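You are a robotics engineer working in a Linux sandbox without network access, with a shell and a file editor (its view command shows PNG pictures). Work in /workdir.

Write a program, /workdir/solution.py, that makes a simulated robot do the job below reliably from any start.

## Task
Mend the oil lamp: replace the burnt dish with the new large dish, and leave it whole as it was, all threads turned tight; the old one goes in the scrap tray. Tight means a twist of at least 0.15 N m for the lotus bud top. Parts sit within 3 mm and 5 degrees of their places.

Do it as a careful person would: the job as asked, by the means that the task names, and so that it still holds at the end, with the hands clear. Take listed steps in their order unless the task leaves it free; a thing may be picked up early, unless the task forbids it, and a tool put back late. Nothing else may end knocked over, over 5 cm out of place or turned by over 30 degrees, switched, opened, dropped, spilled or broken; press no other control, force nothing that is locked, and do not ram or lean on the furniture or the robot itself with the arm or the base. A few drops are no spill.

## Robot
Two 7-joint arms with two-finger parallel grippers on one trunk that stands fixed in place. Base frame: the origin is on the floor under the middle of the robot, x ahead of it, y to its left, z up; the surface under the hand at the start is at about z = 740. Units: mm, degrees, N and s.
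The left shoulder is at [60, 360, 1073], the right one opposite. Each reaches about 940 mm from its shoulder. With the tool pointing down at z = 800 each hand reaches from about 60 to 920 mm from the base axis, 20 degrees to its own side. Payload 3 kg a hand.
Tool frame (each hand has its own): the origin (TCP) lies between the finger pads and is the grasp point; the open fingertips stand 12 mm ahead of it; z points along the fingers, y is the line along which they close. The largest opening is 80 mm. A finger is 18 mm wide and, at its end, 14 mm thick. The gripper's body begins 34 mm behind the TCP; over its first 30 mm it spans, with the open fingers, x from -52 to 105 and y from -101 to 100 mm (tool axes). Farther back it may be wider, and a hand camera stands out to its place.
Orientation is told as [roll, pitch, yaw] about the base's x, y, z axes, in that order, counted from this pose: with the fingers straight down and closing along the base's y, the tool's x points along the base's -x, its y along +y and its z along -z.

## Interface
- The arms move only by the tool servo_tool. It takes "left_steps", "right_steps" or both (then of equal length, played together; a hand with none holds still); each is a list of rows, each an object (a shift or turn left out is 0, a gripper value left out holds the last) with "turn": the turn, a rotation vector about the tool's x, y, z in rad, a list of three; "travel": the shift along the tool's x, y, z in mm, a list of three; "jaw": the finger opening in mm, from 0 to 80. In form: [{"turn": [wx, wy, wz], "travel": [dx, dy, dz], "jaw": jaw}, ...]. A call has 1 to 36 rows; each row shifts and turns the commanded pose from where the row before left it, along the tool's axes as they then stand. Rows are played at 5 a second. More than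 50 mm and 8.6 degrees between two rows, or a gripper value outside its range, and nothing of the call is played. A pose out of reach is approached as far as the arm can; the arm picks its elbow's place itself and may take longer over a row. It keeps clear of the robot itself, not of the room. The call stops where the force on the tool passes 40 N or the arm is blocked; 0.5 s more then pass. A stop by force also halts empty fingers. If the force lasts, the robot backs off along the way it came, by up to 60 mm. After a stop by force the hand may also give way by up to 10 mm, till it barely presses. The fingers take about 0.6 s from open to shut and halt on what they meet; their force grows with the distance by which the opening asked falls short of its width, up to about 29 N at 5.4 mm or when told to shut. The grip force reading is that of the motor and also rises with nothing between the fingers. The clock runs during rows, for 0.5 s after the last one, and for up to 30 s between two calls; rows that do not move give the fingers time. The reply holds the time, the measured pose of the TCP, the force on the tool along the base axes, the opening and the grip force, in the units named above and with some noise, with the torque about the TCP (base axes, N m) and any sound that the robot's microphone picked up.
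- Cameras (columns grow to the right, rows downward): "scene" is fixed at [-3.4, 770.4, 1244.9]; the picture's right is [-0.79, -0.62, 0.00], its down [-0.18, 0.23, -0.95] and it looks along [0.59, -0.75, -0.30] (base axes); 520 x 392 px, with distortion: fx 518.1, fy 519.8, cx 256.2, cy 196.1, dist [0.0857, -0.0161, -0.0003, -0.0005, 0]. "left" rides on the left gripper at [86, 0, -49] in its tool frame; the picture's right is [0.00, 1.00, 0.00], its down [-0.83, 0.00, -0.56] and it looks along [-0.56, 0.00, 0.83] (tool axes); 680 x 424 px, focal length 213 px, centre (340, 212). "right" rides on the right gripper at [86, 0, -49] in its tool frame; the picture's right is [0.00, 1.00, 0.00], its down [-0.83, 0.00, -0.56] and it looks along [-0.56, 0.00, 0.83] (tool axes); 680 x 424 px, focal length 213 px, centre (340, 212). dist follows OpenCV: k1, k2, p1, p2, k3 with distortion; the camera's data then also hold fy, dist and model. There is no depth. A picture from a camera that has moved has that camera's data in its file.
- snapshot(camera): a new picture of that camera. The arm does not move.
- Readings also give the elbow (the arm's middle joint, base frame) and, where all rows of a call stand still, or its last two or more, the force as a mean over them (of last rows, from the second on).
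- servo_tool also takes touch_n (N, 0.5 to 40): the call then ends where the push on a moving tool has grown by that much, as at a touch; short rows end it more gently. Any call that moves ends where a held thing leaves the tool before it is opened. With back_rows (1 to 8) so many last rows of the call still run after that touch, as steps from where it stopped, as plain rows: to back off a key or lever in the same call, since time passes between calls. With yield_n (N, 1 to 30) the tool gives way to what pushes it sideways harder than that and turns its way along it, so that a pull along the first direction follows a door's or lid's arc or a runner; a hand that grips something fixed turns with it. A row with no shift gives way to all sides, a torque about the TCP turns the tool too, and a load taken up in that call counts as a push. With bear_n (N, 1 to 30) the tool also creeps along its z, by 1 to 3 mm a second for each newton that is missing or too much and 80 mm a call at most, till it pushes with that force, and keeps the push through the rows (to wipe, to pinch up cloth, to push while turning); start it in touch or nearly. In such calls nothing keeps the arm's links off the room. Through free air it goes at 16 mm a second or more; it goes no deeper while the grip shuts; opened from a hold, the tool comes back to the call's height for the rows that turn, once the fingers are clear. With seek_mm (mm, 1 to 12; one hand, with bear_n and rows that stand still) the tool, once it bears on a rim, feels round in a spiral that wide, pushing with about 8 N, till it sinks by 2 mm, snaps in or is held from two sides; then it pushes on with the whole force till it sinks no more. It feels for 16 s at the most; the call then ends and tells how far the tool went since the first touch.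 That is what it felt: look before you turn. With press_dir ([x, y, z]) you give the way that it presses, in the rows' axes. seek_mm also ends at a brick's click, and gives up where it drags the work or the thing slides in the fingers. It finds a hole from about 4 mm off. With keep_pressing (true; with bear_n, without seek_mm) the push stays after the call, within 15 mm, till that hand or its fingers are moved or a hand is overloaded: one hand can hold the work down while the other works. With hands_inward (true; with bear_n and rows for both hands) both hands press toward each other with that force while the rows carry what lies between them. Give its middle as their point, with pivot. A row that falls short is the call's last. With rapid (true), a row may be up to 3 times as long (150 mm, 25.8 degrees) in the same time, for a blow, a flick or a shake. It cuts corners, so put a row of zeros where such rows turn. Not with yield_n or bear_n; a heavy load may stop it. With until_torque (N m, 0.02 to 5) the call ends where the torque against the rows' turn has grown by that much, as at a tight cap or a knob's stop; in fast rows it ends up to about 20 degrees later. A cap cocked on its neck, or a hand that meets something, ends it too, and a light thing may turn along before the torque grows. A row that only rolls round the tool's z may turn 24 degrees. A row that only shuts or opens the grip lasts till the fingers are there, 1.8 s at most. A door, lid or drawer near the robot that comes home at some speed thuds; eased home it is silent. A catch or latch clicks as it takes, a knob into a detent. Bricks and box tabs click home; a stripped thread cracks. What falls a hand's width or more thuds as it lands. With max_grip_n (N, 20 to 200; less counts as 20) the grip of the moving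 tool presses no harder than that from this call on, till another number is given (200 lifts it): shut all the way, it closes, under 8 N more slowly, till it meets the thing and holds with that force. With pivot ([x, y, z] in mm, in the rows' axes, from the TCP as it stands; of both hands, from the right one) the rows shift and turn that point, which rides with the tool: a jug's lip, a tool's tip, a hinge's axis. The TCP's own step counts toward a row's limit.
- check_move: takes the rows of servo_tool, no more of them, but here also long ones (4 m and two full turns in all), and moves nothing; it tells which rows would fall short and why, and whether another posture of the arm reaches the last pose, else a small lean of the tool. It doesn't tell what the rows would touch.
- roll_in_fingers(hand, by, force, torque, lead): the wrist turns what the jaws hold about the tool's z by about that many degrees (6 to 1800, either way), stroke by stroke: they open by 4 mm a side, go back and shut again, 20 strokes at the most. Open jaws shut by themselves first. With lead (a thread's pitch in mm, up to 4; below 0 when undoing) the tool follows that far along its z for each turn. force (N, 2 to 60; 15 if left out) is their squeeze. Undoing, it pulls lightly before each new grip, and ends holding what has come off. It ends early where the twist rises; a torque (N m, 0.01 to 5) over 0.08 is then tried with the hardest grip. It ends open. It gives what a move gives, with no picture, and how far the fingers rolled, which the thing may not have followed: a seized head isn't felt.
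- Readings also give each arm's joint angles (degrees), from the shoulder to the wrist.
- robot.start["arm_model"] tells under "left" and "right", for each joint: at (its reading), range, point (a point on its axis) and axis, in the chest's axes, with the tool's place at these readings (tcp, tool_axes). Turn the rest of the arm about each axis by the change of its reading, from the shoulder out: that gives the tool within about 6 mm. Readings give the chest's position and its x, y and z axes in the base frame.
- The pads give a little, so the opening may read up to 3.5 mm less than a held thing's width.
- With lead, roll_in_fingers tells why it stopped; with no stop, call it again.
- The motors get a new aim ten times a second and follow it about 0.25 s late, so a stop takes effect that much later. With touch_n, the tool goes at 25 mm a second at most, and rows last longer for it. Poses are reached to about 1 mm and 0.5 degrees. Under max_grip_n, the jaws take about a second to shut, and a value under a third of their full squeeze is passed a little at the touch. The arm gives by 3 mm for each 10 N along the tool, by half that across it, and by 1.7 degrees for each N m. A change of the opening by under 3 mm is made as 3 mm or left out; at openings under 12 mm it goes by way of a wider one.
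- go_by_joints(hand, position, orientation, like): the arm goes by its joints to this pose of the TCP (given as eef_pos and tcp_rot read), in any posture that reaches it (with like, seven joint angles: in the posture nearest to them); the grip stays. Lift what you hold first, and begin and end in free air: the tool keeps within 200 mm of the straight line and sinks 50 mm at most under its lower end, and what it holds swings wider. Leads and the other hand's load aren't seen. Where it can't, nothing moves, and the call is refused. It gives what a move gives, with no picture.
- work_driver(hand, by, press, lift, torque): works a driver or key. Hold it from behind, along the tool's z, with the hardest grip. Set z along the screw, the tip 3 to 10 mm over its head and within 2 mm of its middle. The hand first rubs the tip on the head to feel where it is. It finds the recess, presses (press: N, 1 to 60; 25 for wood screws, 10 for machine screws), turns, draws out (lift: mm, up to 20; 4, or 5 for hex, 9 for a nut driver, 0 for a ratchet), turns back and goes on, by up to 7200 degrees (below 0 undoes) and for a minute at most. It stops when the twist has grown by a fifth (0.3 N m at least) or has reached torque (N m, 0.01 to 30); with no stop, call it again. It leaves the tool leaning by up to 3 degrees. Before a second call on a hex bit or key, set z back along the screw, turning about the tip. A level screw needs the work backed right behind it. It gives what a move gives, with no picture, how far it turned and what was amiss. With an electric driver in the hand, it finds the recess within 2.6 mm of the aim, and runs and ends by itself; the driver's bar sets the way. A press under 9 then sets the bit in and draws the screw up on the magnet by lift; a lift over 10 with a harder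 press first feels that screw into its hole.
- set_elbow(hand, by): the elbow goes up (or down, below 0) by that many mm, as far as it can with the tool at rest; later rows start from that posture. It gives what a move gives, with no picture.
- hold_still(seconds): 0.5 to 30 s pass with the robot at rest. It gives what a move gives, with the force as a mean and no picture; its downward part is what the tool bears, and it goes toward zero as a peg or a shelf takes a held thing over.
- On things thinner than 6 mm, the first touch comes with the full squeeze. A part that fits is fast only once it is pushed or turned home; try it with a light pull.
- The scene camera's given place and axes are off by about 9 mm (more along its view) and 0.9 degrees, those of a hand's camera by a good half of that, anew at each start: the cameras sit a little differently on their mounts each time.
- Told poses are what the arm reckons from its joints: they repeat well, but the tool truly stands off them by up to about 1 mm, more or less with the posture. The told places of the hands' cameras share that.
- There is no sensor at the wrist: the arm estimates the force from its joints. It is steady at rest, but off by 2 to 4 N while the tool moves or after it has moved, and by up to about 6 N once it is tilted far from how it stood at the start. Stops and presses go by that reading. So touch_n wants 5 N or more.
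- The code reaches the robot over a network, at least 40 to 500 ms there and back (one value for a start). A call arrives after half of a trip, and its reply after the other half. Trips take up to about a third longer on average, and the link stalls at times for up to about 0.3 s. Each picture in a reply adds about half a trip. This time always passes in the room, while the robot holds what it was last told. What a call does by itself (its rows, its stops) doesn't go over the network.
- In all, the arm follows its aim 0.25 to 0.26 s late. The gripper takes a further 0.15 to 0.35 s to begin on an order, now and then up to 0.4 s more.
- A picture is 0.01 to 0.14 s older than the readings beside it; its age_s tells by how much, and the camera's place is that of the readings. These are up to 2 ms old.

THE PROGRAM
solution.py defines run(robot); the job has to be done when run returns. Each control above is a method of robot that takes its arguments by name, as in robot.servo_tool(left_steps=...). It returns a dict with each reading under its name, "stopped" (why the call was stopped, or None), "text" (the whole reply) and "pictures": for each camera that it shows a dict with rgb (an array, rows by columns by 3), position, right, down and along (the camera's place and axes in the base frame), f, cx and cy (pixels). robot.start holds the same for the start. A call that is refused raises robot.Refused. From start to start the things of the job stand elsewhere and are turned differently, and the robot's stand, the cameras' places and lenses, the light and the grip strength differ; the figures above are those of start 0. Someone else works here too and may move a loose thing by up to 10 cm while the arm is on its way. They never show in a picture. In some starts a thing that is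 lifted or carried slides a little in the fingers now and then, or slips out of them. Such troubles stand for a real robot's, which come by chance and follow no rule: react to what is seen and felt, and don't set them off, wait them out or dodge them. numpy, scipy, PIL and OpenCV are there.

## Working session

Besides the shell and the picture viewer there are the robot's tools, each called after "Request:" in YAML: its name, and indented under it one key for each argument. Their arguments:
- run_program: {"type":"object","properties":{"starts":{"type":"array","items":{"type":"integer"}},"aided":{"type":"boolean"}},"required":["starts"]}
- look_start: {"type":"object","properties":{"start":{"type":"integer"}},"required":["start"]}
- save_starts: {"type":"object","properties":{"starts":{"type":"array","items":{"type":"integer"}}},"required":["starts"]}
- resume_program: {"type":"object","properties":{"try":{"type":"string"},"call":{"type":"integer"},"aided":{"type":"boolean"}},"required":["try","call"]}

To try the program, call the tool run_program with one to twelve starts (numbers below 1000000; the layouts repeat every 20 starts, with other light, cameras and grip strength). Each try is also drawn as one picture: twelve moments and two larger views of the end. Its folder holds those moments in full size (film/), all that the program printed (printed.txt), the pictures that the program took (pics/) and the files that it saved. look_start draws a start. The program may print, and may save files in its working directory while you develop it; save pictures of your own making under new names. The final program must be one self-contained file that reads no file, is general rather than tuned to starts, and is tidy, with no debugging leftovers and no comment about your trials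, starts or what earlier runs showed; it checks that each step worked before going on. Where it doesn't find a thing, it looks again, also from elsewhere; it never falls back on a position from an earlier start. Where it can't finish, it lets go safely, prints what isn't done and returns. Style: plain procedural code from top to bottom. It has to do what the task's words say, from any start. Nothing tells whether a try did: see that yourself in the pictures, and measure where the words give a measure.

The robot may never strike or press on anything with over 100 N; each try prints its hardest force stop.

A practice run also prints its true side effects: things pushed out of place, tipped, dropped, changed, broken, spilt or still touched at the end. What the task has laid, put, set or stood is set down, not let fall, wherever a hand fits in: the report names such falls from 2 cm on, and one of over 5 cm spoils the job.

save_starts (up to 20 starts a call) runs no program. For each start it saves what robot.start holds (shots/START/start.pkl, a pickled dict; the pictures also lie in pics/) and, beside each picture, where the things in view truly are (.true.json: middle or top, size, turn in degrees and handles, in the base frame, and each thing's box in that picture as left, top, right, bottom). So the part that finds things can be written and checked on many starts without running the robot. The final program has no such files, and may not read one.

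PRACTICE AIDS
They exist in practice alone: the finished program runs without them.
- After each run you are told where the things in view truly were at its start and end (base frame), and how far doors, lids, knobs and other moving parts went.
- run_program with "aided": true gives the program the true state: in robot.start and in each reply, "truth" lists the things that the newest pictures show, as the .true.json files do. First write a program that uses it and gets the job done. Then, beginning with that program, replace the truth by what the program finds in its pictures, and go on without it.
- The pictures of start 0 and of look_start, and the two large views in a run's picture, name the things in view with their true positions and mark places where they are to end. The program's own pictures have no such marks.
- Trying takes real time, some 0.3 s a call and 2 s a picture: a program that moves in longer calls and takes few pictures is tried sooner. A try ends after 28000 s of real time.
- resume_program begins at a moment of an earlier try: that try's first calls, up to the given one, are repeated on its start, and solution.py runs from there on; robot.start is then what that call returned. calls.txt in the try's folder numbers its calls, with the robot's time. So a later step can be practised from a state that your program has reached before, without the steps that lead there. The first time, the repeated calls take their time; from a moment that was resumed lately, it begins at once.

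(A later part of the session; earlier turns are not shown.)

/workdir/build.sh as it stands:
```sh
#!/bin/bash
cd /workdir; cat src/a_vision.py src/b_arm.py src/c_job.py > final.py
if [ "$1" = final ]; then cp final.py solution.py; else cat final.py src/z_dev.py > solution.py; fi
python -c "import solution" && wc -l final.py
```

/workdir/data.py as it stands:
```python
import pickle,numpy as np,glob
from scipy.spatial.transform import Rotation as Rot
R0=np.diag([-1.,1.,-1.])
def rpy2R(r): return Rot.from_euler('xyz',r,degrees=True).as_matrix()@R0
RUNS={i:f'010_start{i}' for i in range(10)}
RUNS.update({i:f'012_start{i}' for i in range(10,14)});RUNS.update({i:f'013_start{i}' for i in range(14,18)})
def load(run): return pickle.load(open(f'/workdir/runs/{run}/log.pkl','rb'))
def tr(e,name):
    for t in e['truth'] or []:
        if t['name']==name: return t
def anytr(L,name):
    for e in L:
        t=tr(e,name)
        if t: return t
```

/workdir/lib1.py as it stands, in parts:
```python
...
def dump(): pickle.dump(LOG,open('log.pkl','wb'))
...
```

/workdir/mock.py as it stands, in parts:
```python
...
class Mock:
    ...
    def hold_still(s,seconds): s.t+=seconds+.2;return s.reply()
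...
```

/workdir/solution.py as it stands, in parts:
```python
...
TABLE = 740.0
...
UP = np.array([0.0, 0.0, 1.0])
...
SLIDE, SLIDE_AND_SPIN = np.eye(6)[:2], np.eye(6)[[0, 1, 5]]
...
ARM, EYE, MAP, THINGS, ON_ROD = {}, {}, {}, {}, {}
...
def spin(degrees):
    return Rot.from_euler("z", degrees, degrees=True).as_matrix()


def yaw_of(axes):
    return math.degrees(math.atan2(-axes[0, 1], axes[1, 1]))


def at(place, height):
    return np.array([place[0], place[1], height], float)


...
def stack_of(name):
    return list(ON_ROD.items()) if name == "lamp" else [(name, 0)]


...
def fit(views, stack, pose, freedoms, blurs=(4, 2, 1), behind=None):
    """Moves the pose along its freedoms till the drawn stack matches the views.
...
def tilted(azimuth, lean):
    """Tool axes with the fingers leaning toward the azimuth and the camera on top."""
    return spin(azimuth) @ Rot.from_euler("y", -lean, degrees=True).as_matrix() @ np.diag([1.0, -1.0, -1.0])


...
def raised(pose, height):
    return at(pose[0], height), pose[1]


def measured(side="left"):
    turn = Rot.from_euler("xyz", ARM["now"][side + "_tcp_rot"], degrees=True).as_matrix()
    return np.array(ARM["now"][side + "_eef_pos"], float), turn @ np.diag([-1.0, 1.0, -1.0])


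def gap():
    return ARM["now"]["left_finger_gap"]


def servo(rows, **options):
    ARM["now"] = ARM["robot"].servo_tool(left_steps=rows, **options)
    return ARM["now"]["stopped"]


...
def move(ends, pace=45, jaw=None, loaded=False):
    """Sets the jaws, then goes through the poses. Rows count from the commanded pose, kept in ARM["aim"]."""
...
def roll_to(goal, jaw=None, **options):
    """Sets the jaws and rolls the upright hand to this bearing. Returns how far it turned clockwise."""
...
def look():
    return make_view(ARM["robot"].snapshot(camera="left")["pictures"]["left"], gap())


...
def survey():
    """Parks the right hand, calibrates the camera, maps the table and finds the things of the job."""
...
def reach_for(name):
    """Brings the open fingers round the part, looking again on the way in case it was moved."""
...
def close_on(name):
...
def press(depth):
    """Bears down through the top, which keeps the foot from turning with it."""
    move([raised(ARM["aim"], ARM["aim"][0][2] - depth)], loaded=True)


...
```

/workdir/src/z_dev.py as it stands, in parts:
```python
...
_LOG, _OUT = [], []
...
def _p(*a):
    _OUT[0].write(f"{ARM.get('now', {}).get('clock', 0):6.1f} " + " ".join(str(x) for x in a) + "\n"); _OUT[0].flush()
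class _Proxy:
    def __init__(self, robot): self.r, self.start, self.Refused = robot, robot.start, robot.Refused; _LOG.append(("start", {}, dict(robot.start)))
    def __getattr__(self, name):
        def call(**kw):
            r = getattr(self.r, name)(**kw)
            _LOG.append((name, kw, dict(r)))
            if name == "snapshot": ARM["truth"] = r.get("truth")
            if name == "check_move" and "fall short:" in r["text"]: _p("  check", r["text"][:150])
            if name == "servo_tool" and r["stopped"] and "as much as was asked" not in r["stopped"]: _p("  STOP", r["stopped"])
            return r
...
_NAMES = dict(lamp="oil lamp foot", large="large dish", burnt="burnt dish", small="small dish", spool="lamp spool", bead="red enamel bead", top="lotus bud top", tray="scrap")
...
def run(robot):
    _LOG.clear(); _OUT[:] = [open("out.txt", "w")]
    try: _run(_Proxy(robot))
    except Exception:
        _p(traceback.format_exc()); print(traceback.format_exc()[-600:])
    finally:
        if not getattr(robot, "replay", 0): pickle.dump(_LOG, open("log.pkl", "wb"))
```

```bash
cd /workdir && for d in runs/013_start14 runs/013_start16; do echo "== $d"; cut -c1-190 $d/out.txt | tail -45; done; tail -60 runs/013_start14/solution.py
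```

```text
== runs/013_start14
15.5 variant 0 [536. 123. 929.]
25.2 [('foot', 830, 89), ('small', 877, 89), ('top', 929, 89)]
31.5 undo3 ((0.03, -0.9, 2.8), (0.08, -1.0, 2.8), -0.05) [('foot', 830, 89), ('small', 877, 89), ('top', 929, 92)]
38.0 undo9 ((0.09, -0.8, 8.7), (0.05, -0.8, 8.7), 0.04) [('foot', 830, 89), ('small', 877, 89), ('top', 929, 97)]
45.0 undo70 ((-0.1, 0.1, 69.9), (-0.12, 0.1, 69.9), 0.02) [('foot', 830, 89), ('small', 877, 89), ('top', 929, 159)]
51.9 0 ((0.07, -0.2, 34.8), (0.1, -0.3, 34.8), -0.03) [('foot', 830, 89), ('small', 877, 89), ('top', 929, 124)]
58.4 1 ((-0.01, -0.9, 19.9), (0.0, -0.9, 19.9), -0.01) [('foot', 830, 89), ('small', 877, 89), ('top', 929, 109)]
64.7 2 ((-0.01, -0.7, 10.0), (0.01, -0.7, 10.0), -0.02) [('foot', 830, 89), ('small', 877, 89), ('top', 929, 99)]
70.9 3 ((0.08, -1.1, -0.1), (0.06, -1.1, -0.1), 0.02) [('foot', 830, 89), ('small', 877, 89), ('top', 929, 89)]
76.9 4 ((-0.06, -0.6, -10.0), (-0.09, -0.7, -10.0), 0.03) [('foot', 830, 89), ('small', 877, 89), ('top', 929, 79)]
82.7 5 ((0.08, -0.6, -19.9), (0.03, -0.7, -19.9), 0.05) [('foot', 830, 89), ('small', 877, 89), ('top', 929, 69)]
88.4 6 ((0.07, -0.1, -30.0), (-0.01, -0.1, -30.0), 0.08) [('foot', 830, 89), ('small', 877, 89), ('top', 929, 59)]
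94.4 7 ((0.34, -0.2, -44.9), (0.21, -0.2, -45.0), 0.13) [('foot', 830, 89), ('small', 877, 89), ('top', 929, 44)]
100.5 8 ((0.24, -2.1, -59.7), (0.08, -1.9, -60.2), 0.16) [('foot', 830, 87), ('small', 877, 87), ('top', 929, 34)]
106.6 9 ((0.16, -0.3, -74.9), (0.0, -0.3, -74.9), 0.16) [('foot', 830, 82), ('small', 877, 82), ('top', 929, 25)]
== runs/013_start16
14.4 variant 2 [406.  47. 929.]
23.9 [('foot', 830, 146), ('small', 877, 146), ('top', 929, 146)]
30.1 undo3 ((-0.12, 0.8, 3.1), (-0.09, 0.9, 3.1), -0.03) [('foot', 830, 146), ('small', 877, 146), ('top', 929, 149)]
36.1 undo9 ((-0.01, 0.3, 9.1), (-0.02, 0.3, 9.1), 0.01) [('foot', 830, 146), ('small', 877, 146), ('top', 929, 155)]
43.2 undo70 ((0.04, 3.3, 70.4), (0.05, 0.3, 69.9), -0.01) [('foot', 830, 146), ('small', 877, 146), ('top', 929, -143)]
51.4 ('stopped in row 6 (left hand): the torque grew by the amount ', [406.4, 46.7, 925.8], -60.9, 'Tz', -0.13, 27.0, 26.0) ((-0.08, 0.2, -60.9), (-0.07, 0.1, -60.9), -0.01) [('foot', 830, 1
59.1 ('stopped in row 2 (left hand): the torque grew by the amount ', [406.8, 46.6, 931.3], -33.2, 'Tz', -0.17, 26.6, 26.5) ((-0.15, 0.9, -33.1), (-0.08, 0.9, -33.0), -0.07) [('foot', 830, 1
67.2 ('stopped in row 3 (left hand): the torque grew by the amount ', [407.8, 46.8, 934.3], -14.8, 'Tz', -0.35, 26.6, 25.9) ((-0.28, 1.1, -14.5), (-0.13, 1.2, -14.5), -0.15) [('foot', 830, 1
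77.2 ('', [408.4, 46.4, 936.9], -24.0, 'Tz', 0.31, 26.6, 25.8) ((0.28, 6.1, -24.1), (0.11, 1.8, -24.1), 0.17) [('foot', 830, 147), ('small', 877, 147), ('top', 929, 91)]
def truth(name,r=None):
    r=r or S['r']
    for t in r['truth']:
        if t['name']==name: return t
def snap(cam,tag=''):
    r=RB[0].snapshot(camera=cam)
    LOG.append({'cam':cam,'tag':tag,'pic':r['pictures'][cam],'S':{k:v for k,v in S.items() if k not in('r','arm_model','truth','text')},'truth':r.get('truth')})
    return r
def dump(): pickle.dump(LOG,open('log.pkl','wb'))
def tilted(az,th):
    a,t=np.radians([az,th]); u=np.array([np.cos(a),np.sin(a),0]); up=np.array([0,0,1.])
    z=u*np.sin(t)-up*np.cos(t); x=u*np.cos(t)+up*np.sin(t)
    return np.column_stack([x,np.cross(z,x),z])
def at(p,z): return np.array([p[0],p[1],z],float)
def extra(r): return [l for l in r['text'].split('\n') if not l.startswith(('left_','right_','chest','clock','left joints','right joints'))]
def brief(r,keys=('foot','dish','spool','bead','lotus','tray')):
    return [(t['name'].split()[-1] if 'dish' not in t['name'] else t['name'].split()[0],*[int(x) for x in t.get('centre')],int(t.get('yaw')),t.get('tilt')) for t in r['truth'] if any(k in t['name'] for k in keys)]
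def roll(deg,per=23.5):
    n=int(math.ceil(abs(deg)/per))
    return [{'turn':[0,0,math.radians(deg/n)]} for _ in range(n)]
def run(robot):
    import time
    begin(robot)
    f=open('out.txt','w')
    def P(*a): print(S['clock'],*a,file=f);f.flush()
    def st(r): return ((r['stopped'] or '')[:60],S['left_eef_pos'],S['left_tcp_rot'][2],'Tz',S['left_wrist_torque'][2],S['left_finger_gap'],S['left_grasp_force'])
    def tr():
        q=snap('left');return [(b[0],b[3],b[4]) for b in brief(q) if b[0] in('foot','small','top')]
    def sv(rows,**k): return upd(robot.servo_tool(left_steps=rows,**k))
    def hs(t=0.5): r=upd(robot.hold_still(seconds=t));return S['left_wrist_torque'][2],S['left_wrist_force'][2],S['left_tcp_rot'][2]
    def meas():
        a=hs();sv([{'jaw':33}]);b=hs();return a,b,round(a[0]-b[0],2)
    move('right',[330,-500,1180],tilted(180,0))
    for p,az,th in [([520,330,1130],180,0),([520,300,1130],-135,20),([520,300,1130],-90,40),([520,-40,1130],-90,40),([520,100,1130],-45,40)]:
        move('left',p,tilted(az,th));r=snap('left','survey')
        if truth('lotus bud top',r): L=np.array(truth('lotus bud top',r)['centre'])
    var=min(VAR.items(),key=lambda kv:np.hypot(kv[0][0]-L[0],kv[0][1]-L[1]))[1]
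    P('variant',var,L)
    move('left',at(L,1000),tilted(-60,40));snap('left','lamp')
    move('left',at(L,1000),tilted(-110,0),jaw=45);snap('left','lamp')
    move('left',at(L,960),tilted(180,0));snap('left','lamp')
    move('left',at(L,927),tilted(180,0),step=20,jaw=36);P(tr())
    sv([{'jaw':0}]);sv(roll(-3));P('undo3',meas(),tr())
    sv([{'jaw':0}]);sv(roll(-6));P('undo9',meas(),tr())
    sv([{'jaw':0}]);sv(roll(-61));P('undo70',meas(),tr())
    pr=[0,5,5,0][var]
    if var<2:
        for k,a in enumerate([35,15,10,10,10,10,10,15,15,15]):
            sv([{'jaw':0}]+([{'travel':[0,0,pr]}] if pr else [])+roll(a,8));P(k,meas(),tr())
            if pr: sv([{'travel':[0,0,-pr]}])
    elif var==2:
        for k,(q,per) in enumerate([(0.25,23.5),(0.25,6),(0.4,6),(0.6,6)]):
            sv([{'jaw':0},{'travel':[0,0,pr]}]);r=sv(roll([140,40,40,40][k],per),until_torque=q);P(st(r),meas(),tr())
            sv([{'travel':[0,0,-pr]}]+roll(-30))
    else:
        for q in (0.2,0.35):
            r=upd(robot.roll_in_fingers(hand='left',by=200,force=20,lead=1.0,torque=q));P(st(r),extra(r),tr())
        sv([{'jaw':0}]);sv(roll(-3));P('undo3',meas(),tr())
        sv([{'jaw':0}]);sv(roll(-6));P('undo9',meas(),tr())
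    dump()
```

```bash
cd /workdir && grep -l roll_in_fingers runs/*/solution.py | head; for d in runs/00[2-9]*; do grep -i -h "roll" $d/printed.txt | cut -c1-420 | head -6; done
```

```text
runs/003_start0/solution.py
runs/009_start0/solution.py
runs/011_start0/solution.py
runs/013_start14/solution.py
runs/013_start15/solution.py
runs/013_start16/solution.py
runs/013_start17/solution.py
fingers rolled: -720.0
fingers rolled: -720.0
fingers rolled: -720.0
fingers rolled: -190.0
roll [541.3, 201.6, 890.9] [-0.3, 0.0, -138.6] [-2.5, -1.2, -1.9] [0.18, -0.31, 0.01] 0.0 625.4
['stops so far: 1, the hardest at 40 N', 'fingers rolled: 0.0', 'strokes: 0', 'stopped: the jaws are shut, and hold nothing']
```

```bash
cd /workdir && for d in runs/013_start15 runs/013_start17; do echo "== $d"; cut -c1-520 $d/out.txt | tail -45; done; cat runs/003_start0/printed.txt | cut -c1-300 | tail -30
```

```text
== runs/013_start15
15.6 variant 1 [380. 130. 929.]
25.9 [('foot', 830, 100), ('small', 877, 100), ('top', 929, 100)]
32.6 undo3 ((0.05, 0.8, 2.7), (0.09, 0.8, 2.7), -0.04) [('foot', 830, 100), ('small', 877, 100), ('top', 929, 103)]
39.2 undo9 ((0.13, 1.0, 9.0), (0.1, 1.1, 9.0), 0.03) [('foot', 830, 100), ('small', 877, 100), ('top', 929, 110)]
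46.5 undo70 ((0.02, 1.3, 69.9), (0.0, 1.2, 69.9), 0.02) [('foot', 830, 100), ('small', 877, 100), ('top', 929, 171)]
53.6 0 ((0.1, 14.5, 35.0), (0.09, 0.2, 35.0), 0.01) [('foot', 830, 100), ('small', 877, 100), ('top', 929, 136)]
61.8 1 ((-0.01, 14.8, 20.1), (0.0, 0.7, 20.1), -0.01) [('foot', 830, 100), ('small', 877, 100), ('top', 929, 121)]
69.6 2 ((0.11, 13.3, 10.2), (0.11, -0.2, 10.2), 0.0) [('foot', 830, 100), ('small', 877, 100), ('top', 929, 111)]
77.3 3 ((0.1, 13.5, 0.0), (0.05, -0.3, 0.0), 0.05) [('foot', 830, 100), ('small', 877, 100), ('top', 929, 101)]
85.0 4 ((-0.01, 13.3, -9.8), (-0.07, -0.4, -9.9), 0.06) [('foot', 830, 100), ('small', 877, 100), ('top', 929, 91)]
92.7 5 ((0.07, 12.9, -20.0), (0.01, -0.9, -20.0), 0.06) [('foot', 830, 100), ('small', 877, 100), ('top', 929, 81)]
100.4 6 ((0.17, 11.8, -29.9), (0.08, -1.8, -29.9), 0.09) [('foot', 830, 100), ('small', 877, 100), ('top', 929, 71)]
108.4 7 ((0.06, 13.5, -44.8), (-0.04, 0.2, -44.8), 0.1) [('foot', 830, 100), ('small', 877, 100), ('top', 929, 56)]
116.5 8 ((0.23, 11.8, -59.4), (0.02, -0.2, -59.4), 0.21) [('foot', 830, 99), ('small', 877, 98), ('top', 929, 42)]
124.3 9 ((0.2, 12.0, -74.3), (-0.14, -0.4, -74.4), 0.34) [('foot', 830, 95), ('small', 877, 95), ('top', 929, 29)]
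== runs/013_start17
18.2 variant 3 [525. 231. 929.]
30.5 [('foot', 830, 139), ('small', 877, 139), ('top', 929, 139)]
38.6 undo3 ((0.16, 0.6, 2.7), (0.2, 1.5, 3.2), -0.04) [('foot', 830, 139), ('small', 877, 139), ('top', 929, 142)]
46.6 undo9 ((0.13, 1.9, 8.9), (0.12, 2.0, 8.9), 0.01) [('foot', 830, 139), ('small', 877, 139), ('top', 929, 148)]
55.1 undo70 ((0.21, 1.4, 70.1), (0.19, 1.3, 70.1), 0.02) [('foot', 830, 139), ('small', 877, 139), ('top', 929, -151)]
72.3 ('the twist at the wrist rose to the torque asked for', [525.9, 231.7, 926.6], 16.3, 'Tz', 0.35, 41.7, 0.0) ['fingers rolled: 86.0', 'strokes: 3', 'stopped: the twist at the wrist rose to the torque asked for'] [('foot', 830, 139), ('small', 877, 139), ('top', 929, 101)]
86.6 ('', [525.4, 231.6, 926.3], 176.4, 'Tz', 0.46, 42.0, 0.1) ['fingers rolled: 200.0', 'strokes: 2'] [('foot', 830, 139), ('small', 877, 139), ('top', 929, 88)]
95.0 undo3 ((0.18, 0.9, 179.3), (0.31, 0.7, 179.4), -0.13) [('foot', 830, 139), ('small', 877, 139), ('top', 929, 91)]
103.1 undo9 ((0.19, 0.3, -174.8), (0.25, 0.4, -174.8), -0.06) [('foot', 830, 139), ('small', 877, 139), ('top', 929, 97)]
right_joint angles: [12.4, -28.3, -3.2, 142.7, -1.8, 65.7, 10.2]
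right_elbow: [-14.9, -381.1, 1390.1]
chest position: [-0.0, -0.1, 1073.0]
chest axes: [[1.0, 0.0, 0.0], [0.0, 1.0, 0.0], [0.0, 0.0, 1.0]]
fingers rolled: -720.0
strokes: 5
    [('foot', [541.0, 201.0, 830.0], 108.0, 0), ('stem', [542.0, 201.0, 793.0], 108.0, 0), ('large', [642.0, -61.0, 754.0], 103.0, 0), ('spool', [542.0, 201.0, 850.0], 108.0, 0), ('small', [545.0, 202.0, 877.0], 108.0, 0), ('bead', [542.0, 201.0, 900.0], 108.0, 0), ('top', [541.0, 201.0, 935.0], 172
clock: 217.5
left_eef_pos: [541.6, 201.1, 937.2]
left_tcp_rot: [0.1, -0.1, 78.8]
left_wrist_force: [0.6, -1.3, -2.9]
left_wrist_torque: [0.12, -0.04, -0.23]
left_finger_gap: 26.7
left_grasp_force: 17.2
left_joint angles: [13.5, 4.4, 4.7, 134.9, -0.7, 40.8, 97.6]
left_elbow: [162.1, 329.0, 1382.1]
right_eef_pos: [449.9, -299.7, 1099.7]
right_tcp_rot: [-0.1, 0.0, 0.1]
right_wrist_force: [-0.2, -0.5, -0.8]
right_wrist_torque: [-0.06, -0.13, -0.05]
right_finger_gap: 80.0
right_grasp_force: 0.0
right_joint angles: [12.4, -28.3, -3.2, 142.7, -1.8, 65.7, 10.2]
right_elbow: [-14.9, -381.1, 1390.1]
chest position: [-0.0, -0.1, 1073.0]
chest axes: [[1.0, 0.0, 0.0], [0.0, 1.0, 0.0], [0.0, 0.0, 1.0]]
fingers rolled: -190.0
strokes: 2
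stopped: it has come off its thread and is still held
    [('foot', [541.0, 201.0, 830.0], 108.0, 0), ('stem', [542.0, 201.0, 793.0], 108.0, 0), ('large', [642.0, -61.0, 754.0], 103.0, 0), ('spool', [542.0, 201.0, 850.0], 108.0, 0), ('small', [545.0, 202.0, 877.0], 108.0, 0), ('bead', [542.0, 201.0, 900.0], 108.0, 0), ('top', [541.0, 201.0, 940.0], 2.0
```

```bash
cd /workdir && python - <<'E'
import pickle,glob
for f in sorted(glob.glob('runs/01[23]*/log.pkl')):
    L=pickle.load(open(f,'rb'))
    print(f, max([e['S'].get('left_grasp_force',0) for e in L if 'S' in e]))
E
grep -h grip runs/014*/out.txt | head -3; grep -n "locate lamp" runs/014_start16/out.txt | cut -c1-120 | head -14; cat shots/0/pics/000_scene.true.json 2>/dev/null | head -c 900; ls shots | head -30
```

```text
runs/012_start10/log.pkl 31.8
runs/012_start11/log.pkl 42.6
runs/012_start12/log.pkl 25.5
runs/012_start13/log.pkl 35.4
runs/013_start14/log.pkl 0.2
runs/013_start15/log.pkl 0.2
runs/013_start16/log.pkl 0.1
runs/013_start17/log.pkl 0.2
 392.9   twist 0.09 lift 174.33 grip 25.3
 407.8   twist -0.03 lift 174.23 grip 25.5
 423.5   twist 0.14 lift 173.5 grip 24.8
1:  15.5   locate lamp True s0.67 err [-0.2, -0.6, 0.0] yaw 0.3 tilt 0.0/0
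5:  23.5   locate lamp True s0.67 err [-0.4, -0.0, 0.0] yaw 0.3 tilt 0.0/0
6:  26.0   locate lamp True s0.58 err [-0.4, 0.5, 0.0] yaw 0.5 tilt 0.0/0
7:  29.2   locate lamp True s0.57 err [1.2, -0.1, 0.0] yaw 0.4 tilt 0.0/0
8:  42.0   locate lamp True s0.55 err [1.4, -0.1, 0.0] yaw 0.4 tilt 0.0/0
9:  52.3   locate lamp True s0.55 err [1.6, -0.4, 0.0] yaw 0.4 tilt 0.0/0
10:  62.4   locate lamp True s0.56 err [1.5, -0.6, 0.0] yaw 0.1 tilt 0.0/0
11:  72.5   locate lamp True s0.57 err [0.9, -0.9, -0.0] yaw -0.1 tilt 0.0/0
12:  82.8   locate lamp True s0.56 err [0.7, 0.0, -0.0] yaw 0.3 tilt 0.0/0
13:  93.0   locate lamp True s0.56 err [0.7, -0.5, -0.0] yaw 0.0 tilt 0.0/0
14: 103.3   locate lamp True s0.59 err [1.3, -0.7, -0.0] yaw -0.3 tilt 0.0/0
15: 113.0   locate lamp True s0.59 err [1.0, -0.6, -0.0] yaw -0.4 tilt 0.0/0
26: 141.2   locate lamp True s0.68 err [-0.4, -0.1, -0.0] yaw -0.2 tilt 0.0/0
27: 143.7   locate lamp True s0.57 err [-0.1, -0.4, -0.0] yaw -0.1 tilt 0.0/0
{"time_s": 0.0, "things": [{"name": "oil lamp foot", "centre": [542.0, 201.0, 830.0], "size": [112.0, 112.0, 180.0], "yaw": 108.0, "tilt": 0, "foot_top_z": [740.0, 920.0], "box": [185, 330, 252, 372]}, {"name": "lamp stem", "centre": [542.0, 201.0, 793.0], "size": [32.0, 32.0, 31.0], "yaw": 108.0, "tilt": 0, "foot_top_z": [778.0, 809.0], "box": [209, 326, 227, 336]}, {"name": "large dish", "centre": [642.0, -61.0, 754.0], "size": [118.0, 112.0, 28.0], "yaw": 103.0, "tilt": 0, "foot_top_z": [740.0, 768.0], "box": [242, 265, 295, 288]}, {"name": "lamp spool", "centre": [542.0, 201.0, 850.0], "size": [24.0, 24.0, 26.0], "yaw": 108.0, "tilt": 0, "foot_top_z": [837.0, 863.0], "box": [210, 291, 225, 304]}, {"name": "small dish", "centre": [545.0, 202.0, 877.0], "size": [80.0, 76.0, 28.0], "yaw": 108.0, "tilt": 0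, "foot_top_z": [863.0, 891.0], "box": [193, 269, 242, 292]}, {"name": "red enamel 0
1
10
11
12
13
14
15
16
17
18
19
2
3
4
5
6
7
8
9
```

```bash
cd /workdir && python - <<'E'
s=open('src/z_dev.py').read()
s=s.replace('''        if not getattr(robot, "replay", 0): pickle.dump(_LOG, open("log.pkl", "wb"))''','''        if not hasattr(type(robot), "mock"): pickle.dump(_LOG, open("log.pkl", "wb"))''')
open('src/z_dev.py','w').write(s)
E
grep -n "replay" mock.py | head; sed -i 's/replay *= *1/mock = 1/; s/replay *= *True/mock = 1/' mock.py; cat mock.py
```

```text
7:    replay=1
import sys,pickle,math,json,glob,time,numpy as np,cv2,importlib.util
from scipy.spatial.transform import Rotation as Rot
import data,kin
spec=importlib.util.spec_from_file_location('sol','/workdir/solution.py');M=importlib.util.module_from_spec(spec);spec.loader.exec_module(M)
_mv=M.make_view;_cal=M.calibrate;_map=M.map_table
class Mock:
    mock = 1
    class Refused(Exception): pass
    def __init__(s,lay,seed=0,events=()):
        s.rng=np.random.default_rng(seed);s.events=list(events)
        s.L=L=data.load(data.RUNS[lay]);s.V=[e for e in L if e['cam']=='left' and e['tag'] in('start','survey')][:6]
        S=s.V[0]['S'];s.p=np.array(S['left_eef_pos']);s.R=data.rpy2R(S['left_tcp_rot']);s.q=np.radians(S['left_joint angles']);s.S=S
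        c,C=M.told_camera(s.V[0]['pic']);s.mount=(s.R.T@(c-s.p),s.R.T@C)
        g=lambda n:data.anytr(L,n)
        s.T={'lamp':(M.at(g('oil lamp foot')['centre'],740),M.spin(g('oil lamp foot')['yaw']-90)),'tray':(M.at(g('scrap')['top'],740),M.spin(g('scrap')['yaw']))}
        t=g('large dish');a=np.radians(t['yaw']-90);s.T['large']=(M.at(np.array(t['centre'][:2])-5.9*np.array([np.cos(a),np.sin(a)]),740),M.spin(t['yaw']-90))
        s.rod={n:h for n,h in M.SEATS.items() if n!='large'};s.yaw={}
        s.gap=80.;s.held=None;s.t=0;s.n=0;s.thread=0.;s.worst=(99,);s.minm=(99,)
        s.start=dict(s.reply(),pictures={'left':s.V[0]['pic']})
        def cal(p):
            _cal([e['pic'] for e in s.V]);s.sv=[_mv(e['pic'],80) for e in s.V];M.EYE.update(shift=np.zeros(3),turn=np.eye(3))
        M.calibrate=cal;M.map_table=lambda v:_map(s.sv)
        def mv(pic,gap):
            v=_mv(pic,gap)
            if 'mock' in pic:
                P=[]
                for st,pose in pic['mock']: P+=M.outlines(v,st,*pose)
                v['colours']=0.7*M.draw(P,np.s_[0:424,0:680])
            return v
        M.make_view=mv
    def reply(s,stopped=None):
        r=Rot.from_matrix(s.R@np.diag([-1,1,-1])).as_euler('xyz',degrees=True)
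        tw=np.clip((-s.thread)*0.0035,0,0.3) if s.held=='top' and 'top' in s.rod else 0
        return dict(clock=s.t,left_eef_pos=s.p.round(1).tolist(),left_tcp_rot=r.round(1).tolist(),left_finger_gap=s.gap,left_grasp_force=30 if s.held else 0,left_wrist_force=[0,0,0],left_wrist_torque=[0,0,tw+s.rng.normal()*.012],right_eef_pos=s.S['right_eef_pos'],right_tcp_rot=s.S['right_tcp_rot'],stopped=stopped,text='')
    def pose(s,n):
        if n==s.held and n not in s.rod: return s.p+s.R@s.hold[0],s.R@s.hold[1]
        if n in s.rod: return s.T['lamp'][0]+M.UP*s.rod[n],s.yaw.get(n,s.T['lamp'][1])
        return s.T[n]
    def snapshot(s,camera):
        s.t+=.3;C=s.R@s.mount[1];pic=dict(s.V[0]['pic'],position=s.p+s.R@s.mount[0],right=C[:,0],down=C[:,1],along=C[:,2])
        names=[n for n in s.T if n!='lamp']+list(s.rod)+([s.held] if s.held and s.held not in s.rod else [])
        pic['mock']=sorted([([(n,0)],s.pose(n)) for n in names],key=lambda x:x[1][0][2]-(x[0][0][0]=='tray'))
        return dict(pictures={'left':pic},stopped=None,text='')
    def hold_still(s,seconds): s.t+=seconds+.2;return s.reply()
    def check_move(s,left_steps):
        s.t+=.2;p,R,q=s.p.copy(),s.R.copy(),s.q.copy()
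        for r in left_steps:
            p=p+R@r['travel'];R=R@Rot.from_rotvec(r['turn']).as_matrix();q,err,m,_=kin.ik(q,p,R,14)
            if err>3: return {'text':f'left hand would fall short: row j{m.argmin()+1}','left hand would fall short':'row 1'}
        return {'text':'ok'}
    def support(s):
        pl,ax=s.pose(s.held);d=np.linalg.norm((pl-s.T['lamp'][0])[:2])
        if d<3: return pl[2]-740-(175 if s.held=='top' else M.SEATS[s.held])
        low=min((pl+ax@[r*math.cos(a),r*math.sin(a),z])[2] for z,r in M.SHAPES[s.held][1] for a in M.ROUND[::3])
        return low-(744 if np.abs(s.T['tray'][1].T@(pl-s.T['tray'][0]))[:2].max()<70 else 740)
    def release(s):
        n=s.held
        if n not in s.rod:
            pl,ax=s.pose(n);h=s.support()
            if h>3: print('   fall',n,round(h))
            if np.linalg.norm((pl-s.T['lamp'][0])[:2])<3: s.rod[n]=175 if n=='top' else M.SEATS[n];s.yaw[n]=M.spin(M.yaw_of(ax))
            else: s.T[n]=(pl-h*M.UP,M.spin(M.yaw_of(ax)) if abs(ax[2,2])>.9 else ax)
        s.held=None
    def clearance(s):
        P=s.p+M.HAND@s.R.T
        for n in list(s.T):
            pl,ax=s.T[n]
            for part,lift in (s.rod.items() if n=='lamp' else [(n,0)]):
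                if np.linalg.norm((s.p-pl)[:2])<8 and n!='tray': continue
                loc=(P-pl)@ax
                d=np.abs(np.abs(loc[:,:2]).max(1)-82)-2 if n=='tray' else np.linalg.norm(loc[:,:2],axis=1)-M.RADIUS[part]
                c=np.maximum(d,loc[:,2]-lift-M.HEIGHT[part]).min()
                if c<s.worst[0]: s.worst=(round(c,1),part,s.p.round().tolist())
    def servo_tool(s,left_steps=None,right_steps=None,touch_n=None,until_torque=None,**k):
        s.t+=.7;s.n+=1
        if right_steps: s.t+=3;return s.reply()
        assert 1<=len(left_steps)<=36
        for r in left_steps:
            for e in list(s.events):
                out=e(s)
                if out: s.events.remove(e)
                if out=='slip': return s.reply('the held thing left the tool; the commanded pose is now the measured one')
            tr=np.array(r.get('travel',[0,0,0.]));tu=np.array(r.get('turn',[0,0,0.]));s.t+=.2 if not touch_n else np.linalg.norm(tr)/25
            assert np.linalg.norm(tr)<=50 and np.degrees(np.linalg.norm(tu))<=(8.6 if tr.any() or tu[:2].any() else 24),r
            if 'jaw' in r:
                s.t+=.6
                if r['jaw']>0:
                    if s.held: s.release()
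                    s.gap=r['jaw']
                else:
                    s.gap=0
                    for n in M.GRIPS:
                        if n in s.rod or n in s.T:
                            pl,ax=s.pose(n);d=s.R.T@(pl+ax[:,2]*M.GRIPS[n][0]-s.p)
                            if np.linalg.norm(d)<9.5:
                                s.held=n;s.gap=M.GRIPS[n][1];s.hold=(s.R.T@(pl-s.p)-[0,d[1],0],s.R.T@ax);s.T.pop(n,None)
                                if n!='top' or s.thread>2160: s.rod.pop(n,None)
                                break
            if s.held=='top' and 'top' in s.rod:
                s.thread=max(s.thread-np.degrees(tu[2]),-80);s.rod['top']=169+np.clip(s.thread,0,2160)/360
                if touch_n and (s.R@tr)[2]>0:
                    if s.thread<2160: return s.reply("as much as was asked; row's line")
                    s.hold=(s.R.T@(s.pose('top')[0]-s.p),s.hold[1]);del s.rod['top']
            elif s.held=='top' and tu[2]>0.05 and not tr.any() and s.support()<1: s.rod['top']=175;s.thread=2160-np.degrees(tu[2])
            s.p=s.p+s.R@tr;s.R=s.R@Rot.from_rotvec(tu).as_matrix()
            s.q,err,m,_=kin.ik(s.q,s.p,s.R,8,k=.15) if tr.any() or tu.any() else (s.q,0,np.array([99]),0)
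            if m.min()<s.minm[0]: s.minm=(round(m.min()),int(m.argmin())+1,s.p.round().tolist())
            if err>5: print('   short',round(err),s.p.round(),'j',m.argmin()+1,'b',round(M.bearing((s.p,s.R))))
            s.clearance()
            if s.held and s.held not in s.rod:
                h=s.support()
                if h<0 and touch_n: s.p=s.p-h*M.UP;return s.reply("as much as was asked; row's line")
                if h<-2: print('   rammed',s.held,round(h))
        return s.reply()
    def verdict(s):
        ok=list(s.rod)==['foot','rod','stem','large','spool','small','bead','top'] and s.thread<-45 and np.abs(s.T['tray'][1].T@(s.T['burnt'][0]-s.T['tray'][0]))[:2].max()<20
        return ok,[round((M.yaw_of(s.yaw[n])-M.yaw_of(s.T['lamp'][1])+36)%72-36,1) for n in('large','small') if n in s.yaw],round(s.t),s.n,s.worst,s.minm
if __name__=='__main__':
    import os;os.chdir('/tmp')
    for lay in map(int,sys.argv[1:]):
        t0=time.time();r=Mock(lay);M.run(r);print(lay,*r.verdict(),'cpu',round(time.time()-t0))
```

```bash
cd /workdir && ls runs/014_start0/pics | head -12; python - <<'E'
s=open('src/z_dev.py').read()
s=s.replace('''            _LOG.append((name, kw, dict(r)))''','''            _LOG.append((name, kw, {k: v for k, v in r.items() if k != "pictures"}))''')
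s=s.replace('''_LOG.append(("start", {}, dict(robot.start)))''','''_LOG.append(("start", {}, {k: v for k, v in robot.start.items() if k != "pictures"}))''')
open('src/z_dev.py','w').write(s)
E
cat > exp1.py <<'E'

def _tr(n):
    return [t for t in ARM["truth"] if t["name"] == _NAMES[n]][0]
def _hs():
    r = ARM["now"] = ARM["robot"].hold_still(seconds=0.5)
    return r["left_wrist_torque"][2], r["left_wrist_force"], np.round(measured()[0] - ARM["aim"][0], 1).tolist()
def _exp(robot):
    for state in (ARM, EYE, MAP, THINGS, ON_ROD): state.clear()
    ARM.update(robot=robot, now=robot.start, held=None); ARM["aim"] = measured()
    survey(); reach_for("top")
    V = []
    for b in (250, 130, 10):
        roll_to(b); V.append(look())
        for st in (stack_of("lamp"), stack_of("lamp")[-3:]):
            p, sc = fit(V[-1:], st, THINGS["lamp"], SLIDE_AND_SPIN, (2, 1)); _p("view", b, len(st), np.round(p[0] - THINGS["lamp"][0], 2), round(sc, 2), ARM["now"]["left_eef_pos"], np.round(ARM["aim"][0], 1))
    C = np.mean([fit([v], stack_of("lamp"), THINGS["lamp"], SLIDE_AND_SPIN, (2, 1))[0][0] for v in V], axis=0)
    _p("centre", np.round(C, 2), _tr("lamp")["centre"])
    z0 = TABLE + 169 + 18.5
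    def centre(b, dz=0, off=(0, 0)):
        roll_to(b, jaw=37); move([(at(C[:2] + off, z0 + dz + 3), tilted(yaw_of(ARM["aim"][1]) + 180, 0))], loaded=True)
        move([raised(ARM["aim"], z0 + dz)], loaded=True)
    def rel():
        look(); return round((_tr("lamp")["yaw"] - _tr("top")["yaw"] - R0 + 180) % 360 - 180), _tr("lamp")["yaw"], _tr("lamp")["centre"][:2]
    R0 = 0; R0 = rel()[0]
    def finish(tag):
        a = _hs(); g = ARM["now"]["left_grasp_force"], gap()
        move([(measured()[0], ARM["aim"][1])], loaded=True); a2 = _hs(); servo([{"jaw": 37}]); b = _hs()
        r = rel(); _p(tag, "T", round(a[0] - b[0], 2), round(a2[0] - b[0], 2), "rel", r, "grip", g, a[1:], a2[1:], b[1:]); return r[0]
    centre(10); close_on("top"); _p("closed", _hs())
    for b in (70, 130, 190): roll_to(b); _p("at", b, _hs())
    cur = finish("undone")
    for off, p in (((0, 0), 0), ((1, 0), 0), ((0, -1), 2)):
        centre(200, 0, off); close_on("top")
        if p: press(p)
        roll_to(155); cur = finish(f"free {off} {p}")
    for tag, dz, p, per, lead in (("p0", 0, 0, 8, 0), ("p2", 0, 2, 8, 0), ("lead", 3, 2, 8, 0.5), ("wedge", 16, 5, 8, 0.5), ("wedge2", 15, 9, 8, 0)):
        if cur > -10:
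            centre(120); close_on("top"); press(3); roll_to(120 + cur + 20); servo([{"jaw": 37}]); cur = rel()[0]
        centre(220, dz); servo([{"jaw": 0}])
        if p: press(p)
        roll_to(220 - (30 - cur))
        n = 8
        st = servo([{"turn": [0, 0, math.radians(per)], "travel": [0, 0, lead]}] * n)
        ARM["aim"] = measured() if st else (ARM["aim"][0] - n * lead * UP, spin(-n * per) @ ARM["aim"][1])
        cur = finish(tag)
    move([raised(ARM["aim"], 1000)])
_run = _exp
E
./build.sh && cat exp1.py >> solution.py && python -c "import solution"
```

```text
000_left.json
000_left.png
000_right.json
000_right.png
000_scene.json
000_scene.png
004_left.json
004_left.png
006_left.json
006_left.png
009_left.json
009_left.png
958 final.py
```

Request:
run_program:
  starts: [12,16,17,11]
  aided: true

```text
start 12: the program ran to its end; ended at 190 s after 162 calls; force stops 0; side effects: ol bud is still touched; picture: runs/015_start12/film.png
truly, at the start (base frame, mm): oil lamp foot middle [592.0, -35.0, 830.0], turned 83.0 degrees; lamp stem middle [592.0, -35.0, 793.0], turned 83.0 degrees; large dish middle [594.0, -152.0, 754.0], turned 92.0 degrees; lamp spool middle [592.0, -35.0, 850.0], turned 83.0 degrees; small dish middle [596.0, -35.0, 877.0], turned 83.0 degrees; red enamel bead middle [592.0, -35.0, 900.0], turned 83.0 degrees; lotus bud top middle [592.0, -35.0, 929.0], turned 83.0 degrees; burnt dish middle [598.0, -35.0, 823.0], turned 83.0 degrees; scrap top [371.0, -200.0, 744.0], turned -90.0 degrees; oil lamp leaflet middle [796.0, -13.0, 873.0], turned -97.0 degrees; scrap tray middle [371.0, -200.0, 755.0], turned -90.0 degrees
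truly, at the end (base frame, mm): oil lamp foot middle [592.0, -35.0, 830.0], turned 74.0 degrees; lamp stem middle [592.0, -35.0, 793.0], turned 74.0 degrees; large dish middle [594.0, -152.0, 754.0], turned 92.0 degrees; lamp spool middle [592.0, -35.0, 850.0], turned 74.0 degrees; small dish middle [596.0, -36.0, 877.0], turned 74.0 degrees; red enamel bead middle [592.0, -35.0, 900.0], turned 74.0 degrees; lotus bud top middle [592.0, -35.0, 929.0], turned 94.0 degrees; burnt dish middle [598.0, -36.0, 823.0], turned 74.0 degrees; scrap top [371.0, -200.0, 744.0], turned -90.0 degrees; oil lamp leaflet middle [796.0, -13.0, 873.0], turned -97.0 degrees; scrap tray middle [371.0, -200.0, 755.0], turned -90.0 degrees
truly, parts that move: red gift box right back ear turns from 90 (shut) to 0 (open) degrees: 0 at the start, 0 to 0 on the way, 0 at the end; red gift box right inner wall turns from 90 (shut) to 0 (open) degrees: 0 at the start, 0 to 0 on the way, 0 at the end; red gift box right lid wing turns from 90 (shut) to 0 (open) degrees: 0 at the start, 0 to 0 on the way, 0 at the end; red gift box right wall top turns from 90 (shut) to 0 (open) degrees: 0 at the start, 0 to 0 on the way, 0 at the end; red gift box right outer wall turns from 90 (shut) to 0 (open) degrees: -0 at the start, -0 to -0 on the way, -0 at the end; red gift box right front ear turns from 90 (shut) to 0 (open) degrees: -0 at the start, -0 to -0 on the way, -0 at the end; red gift box back wall turns from 90 (shut) to 0 (open) degrees: -0 at the start, -0 to -0 on the way, -0 at the end
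Traceback (most recent call last):
  File "solution.py", line 1011, in run
    try: _run(_Proxy(robot))
         ~~~~^^^^^^^^^^^^^^^
  File "solution.py", line 1055, in _exp
    if p: press(p)
          ~~~~~^^^
  File "solution.py", line 874, in press
    move([raised(ARM["aim"], ARM["aim"][0][2] - depth)], loaded=True)
    ~~~~^^^^^^^^^^^^^^^^^^^^^^^^^^^^^^^^^^^^^^^^^^^^^^^^^^^^^^^^^^^^^
  File "solution.py", line 436, in move
    raise Mishap("the hand fell short")
<run_path>.Mishap: the hand fell short

start 16: the program ran to its end; ended at 195 s after 162 calls; force stops 0; side effects: ol bud is still touched; picture: runs/015_start16/film.png
truly, at the start (base frame, mm): oil lamp foot middle [406.0, 47.0, 830.0], turned 146.0 degrees; lamp stem middle [406.0, 47.0, 793.0], turned 146.0 degrees; large dish middle [598.0, -195.0, 754.0], turned 99.0 degrees; lamp spool middle [406.0, 47.0, 850.0], turned 146.0 degrees; small dish middle [408.0, 51.0, 877.0], turned 146.0 degrees; red enamel bead middle [406.0, 47.0, 900.0], turned 146.0 degrees; lotus bud top middle [406.0, 47.0, 929.0], turned 146.0 degrees; burnt dish middle [409.0, 52.0, 823.0], turned 146.0 degrees; scrap top [610.0, -5.0, 744.0], turned -145.0 degrees; red gift box right inner wall middle [453.0, 359.0, 741.0], turned to 0.0 degrees (shut 90.0, open 0.0); red gift box right wall top middle [453.0, 390.0, 741.0], turned to 0.0 degrees (shut 90.0, open 0.0); red gift box right back ear middle [535.0, 432.0, 741.0], turned to 0.0 degrees (shut 90.0, open 0.0); red gift box right outer wall middle [453.0, 423.0, 741.0], turned to -0.0 degrees (shut 90.0, open 0.0); red gift box right lid wing middle [618.0, 442.0, 741.0], turned to 0.0 degrees (shut 90.0, open 0.0); red gift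 box right front ear middle [372.0, 432.0, 741.0], turned to -0.0 degrees (shut 90.0, open 0.0)
truly, at the end (base frame, mm): oil lamp foot middle [408.0, 48.0, 830.0], turned 133.0 degrees; lamp stem middle [408.0, 48.0, 793.0], turned 132.0 degrees; large dish middle [598.0, -195.0, 754.0], turned 99.0 degrees; lamp spool middle [408.0, 48.0, 850.0], turned 132.0 degrees; small dish middle [411.0, 51.0, 877.0], turned 132.0 degrees; red enamel bead middle [408.0, 48.0, 900.0], turned 132.0 degrees; lotus bud top middle [408.0, 48.0, 929.0], turned 152.0 degrees; burnt dish middle [412.0, 52.0, 823.0], turned 132.0 degrees; scrap top [610.0, -5.0, 744.0], turned -145.0 degrees; scrap tray middle [610.0, -5.0, 755.0], turned -145.0 degrees; red gift box right inner wall middle [453.0, 359.0, 741.0], turned to 0.0 degrees (shut 90.0, open 0.0)
truly, parts that move: red gift box right inner wall turns from 90 (shut) to 0 (open) degrees: 0 at the start, 0 to 0 on the way, 0 at the end; red gift box right wall top turns from 90 (shut) to 0 (open) degrees: 0 at the start, 0 to 0 on the way, 0 at the end; red gift box right back ear turns from 90 (shut) to 0 (open) degrees: 0 at the start, 0 to 0 on the way, 0 at the end; red gift box right outer wall turns from 90 (shut) to 0 (open) degrees: -0 at the start, -0 to -0 on the way, -0 at the end; red gift box right lid wing turns from 90 (shut) to 0 (open) degrees: 0 at the start, 0 to 0 on the way, 0 at the end; red gift box right front ear turns from 90 (shut) to 0 (open) degrees: -0 at the start, -0 to -0 on the way, -0 at the end; red gift box back wall turns from 90 (shut) to 0 (open) degrees: -0 at the start, -0 to -0 on the way, -0 at the end
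Traceback (most recent call last):
  File "solution.py", line 1011, in run
    try: _run(_Proxy(robot))
         ~~~~^^^^^^^^^^^^^^^
  File "solution.py", line 1055, in _exp
    if p: press(p)
          ~~~~~^^^
  File "solution.py", line 874, in press
    move([raised(ARM["aim"], ARM["aim"][0][2] - depth)], loaded=True)
    ~~~~^^^^^^^^^^^^^^^^^^^^^^^^^^^^^^^^^^^^^^^^^^^^^^^^^^^^^^^^^^^^^
  File "solution.py", line 436, in move
    raise Mishap("the hand fell short")
<run_path>.Mishap: the hand fell short

start 17: the program ran to its end; ended at 257 s after 171 calls; force stops 1, the hardest at 42 N; side effects: none; picture: runs/015_start17/film.png
truly, at the start (base frame, mm): oil lamp foot middle [525.0, 231.0, 830.0], turned 139.0 degrees; large dish middle [702.0, -26.0, 754.0], turned 93.0 degrees; lamp spool middle [525.0, 231.0, 850.0], turned 139.0 degrees; small dish middle [528.0, 234.0, 877.0], turned 139.0 degrees; red enamel bead middle [525.0, 231.0, 900.0], turned 139.0 degrees; lotus bud top middle [525.0, 231.0, 929.0], turned 139.0 degrees; burnt dish middle [529.0, 235.0, 823.0], turned 139.0 degrees; scrap top [504.0, -33.0, 744.0], turned -97.0 degrees; red gift box right inner wall middle [504.0, 508.0, 741.0], turned to 0.0 degrees (shut 90.0, open 0.0); scrap tray middle [504.0, -33.0, 755.0], turned -97.0 degrees; red gift box right wall top middle [504.0, 540.0, 741.0], turned to 0.0 degrees (shut 90.0, open 0.0); red gift box right front ear middle [422.0, 581.0, 741.0], turned to -0.0 degrees (shut 90.0, open 0.0); red gift box right outer wall middle [504.0, 572.0, 741.0], turned to -0.0 degrees (shut 90.0, open 0.0)
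truly, at the end (base frame, mm): oil lamp foot middle [524.0, 231.0, 830.0], turned 94.0 degrees; lamp stem middle [524.0, 231.0, 793.0], turned 94.0 degrees; large dish middle [702.0, -26.0, 754.0], turned 93.0 degrees; lamp spool middle [523.0, 231.0, 850.0], turned 94.0 degrees; small dish middle [527.0, 231.0, 877.0], turned 94.0 degrees; red enamel bead middle [523.0, 231.0, 900.0], turned 94.0 degrees; lotus bud top middle [524.0, 231.0, 929.0], turned 40.0 degrees; burnt dish middle [530.0, 231.0, 823.0], turned 94.0 degrees; scrap top [504.0, -33.0, 744.0], turned -97.0 degrees; scrap tray middle [504.0, -33.0, 755.0], turned -97.0 degrees; oil lamp leaflet middle [900.0, 82.0, 873.0], turned -85.0 degrees
truly, parts that move: red gift box right inner wall turns from 90 (shut) to 0 (open) degrees: 0 at the start, 0 to 0 on the way, 0 at the end; red gift box right wall top turns from 90 (shut) to 0 (open) degrees: 0 at the start, 0 to 0 on the way, 0 at the end; red gift box right front ear turns from 90 (shut) to 0 (open) degrees: -0 at the start, -0 to -0 on the way, -0 at the end; red gift box right outer wall turns from 90 (shut) to 0 (open) degrees: -0 at the start, -0 to -0 on the way, -0 at the end; red gift box right back ear turns from 90 (shut) to 0 (open) degrees: 0 at the start, 0 to 0 on the way, 0 at the end; red gift box right lid wing turns from 90 (shut) to 0 (open) degrees: 0 at the start, 0 to 0 on the way, 0 at the end

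start 11: the program ran to its end; ended at 173 s after 141 calls; force stops 1, the hardest at 45 N; side effects: ol bud is still touched; picture: runs/015_start11/film.png
truly, at the start (base frame, mm): oil lamp foot middle [486.0, 89.0, 830.0], turned 159.0 degrees; lamp stem middle [486.0, 89.0, 793.0], turned 159.0 degrees; large dish middle [665.0, -75.0, 754.0], turned 102.0 degrees; lamp spool middle [486.0, 89.0, 850.0], turned 159.0 degrees; small dish middle [487.0, 93.0, 877.0], turned 159.0 degrees; red enamel bead middle [486.0, 89.0, 900.0], turned 159.0 degrees; lotus bud top middle [486.0, 89.0, 929.0], turned 159.0 degrees; burnt dish middle [488.0, 95.0, 823.0], turned 159.0 degrees; scrap top [503.0, -168.0, 744.0], turned 98.0 degrees
truly, at the end (base frame, mm): oil lamp foot middle [486.0, 89.0, 830.0], turned 151.0 degrees; lamp stem middle [486.0, 89.0, 793.0], turned 151.0 degrees; large dish middle [665.0, -75.0, 754.0], turned 102.0 degrees; lamp spool middle [486.0, 89.0, 850.0], turned 151.0 degrees; small dish middle [488.0, 92.0, 877.0], turned 151.0 degrees; red enamel bead middle [486.0, 89.0, 900.0], turned 151.0 degrees; lotus bud top middle [486.0, 89.0, 929.0], turned 92.0 degrees; burnt dish middle [489.0, 94.0, 823.0], turned 151.0 degrees; scrap top [503.0, -168.0, 744.0], turned 98.0 degrees; scrap tray middle [503.0, -168.0, 755.0], turned 98.0 degrees; red gift box right inner wall middle [503.0, 409.0, 741.0], turned to 0.0 degrees (shut 90.0, open 0.0); red gift box right wall top middle [503.0, 440.0, 741.0], turned to 0.0 degrees (shut 90.0, open 0.0); oil lamp leaflet middle [906.0, 9.0, 873.0], turned -84.0 degrees; red gift box right outer wall middle [503.0, 473.0, 741.0], turned to -0.0 degrees (shut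 90.0, open 0.0)
truly, parts that move: red gift box right inner wall turns from 90 (shut) to 0 (open) degrees: 0 at the start, 0 to 0 on the way, 0 at the end; red gift box right wall top turns from 90 (shut) to 0 (open) degrees: 0 at the start, 0 to 0 on the way, 0 at the end; red gift box right outer wall turns from 90 (shut) to 0 (open) degrees: -0 at the start, -0 to -0 on the way, -0 at the end; red gift box right back ear turns from 90 (shut) to 0 (open) degrees: 0 at the start, 0 to 0 on the way, 0 at the end; red gift box right front ear turns from 90 (shut) to 0 (open) degrees: -0 at the start, -0 to -0 on the way, -0 at the end; red gift box right lid wing turns from 90 (shut) to 0 (open) degrees: 0 at the start, 0 to 0 on the way, 0 at the end
Traceback (most recent call last):
  File "solution.py", line 1011, in run
    try: _run(_Proxy(robot))
         ~~~~^^^^^^^^^^^^^^^
  File "solution.py", line 1055, in _exp
    if p: press(p)
          ~~~~~^^^
  File "solution.py", line 874, in press
    move([raised(ARM["aim"], ARM["aim"][0][2] - depth)], loaded=True)
    ~~~~^^^^^^^^^^^^^^^^^^^^^^^^^^^^^^^^^^^^^^^^^^^^^^^^^^^^^^^^^^^^^
  File "solution.py", line 436, in move
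    raise Mishap("the hand fell short")
<run_path>.Mishap: the hand fell short
```

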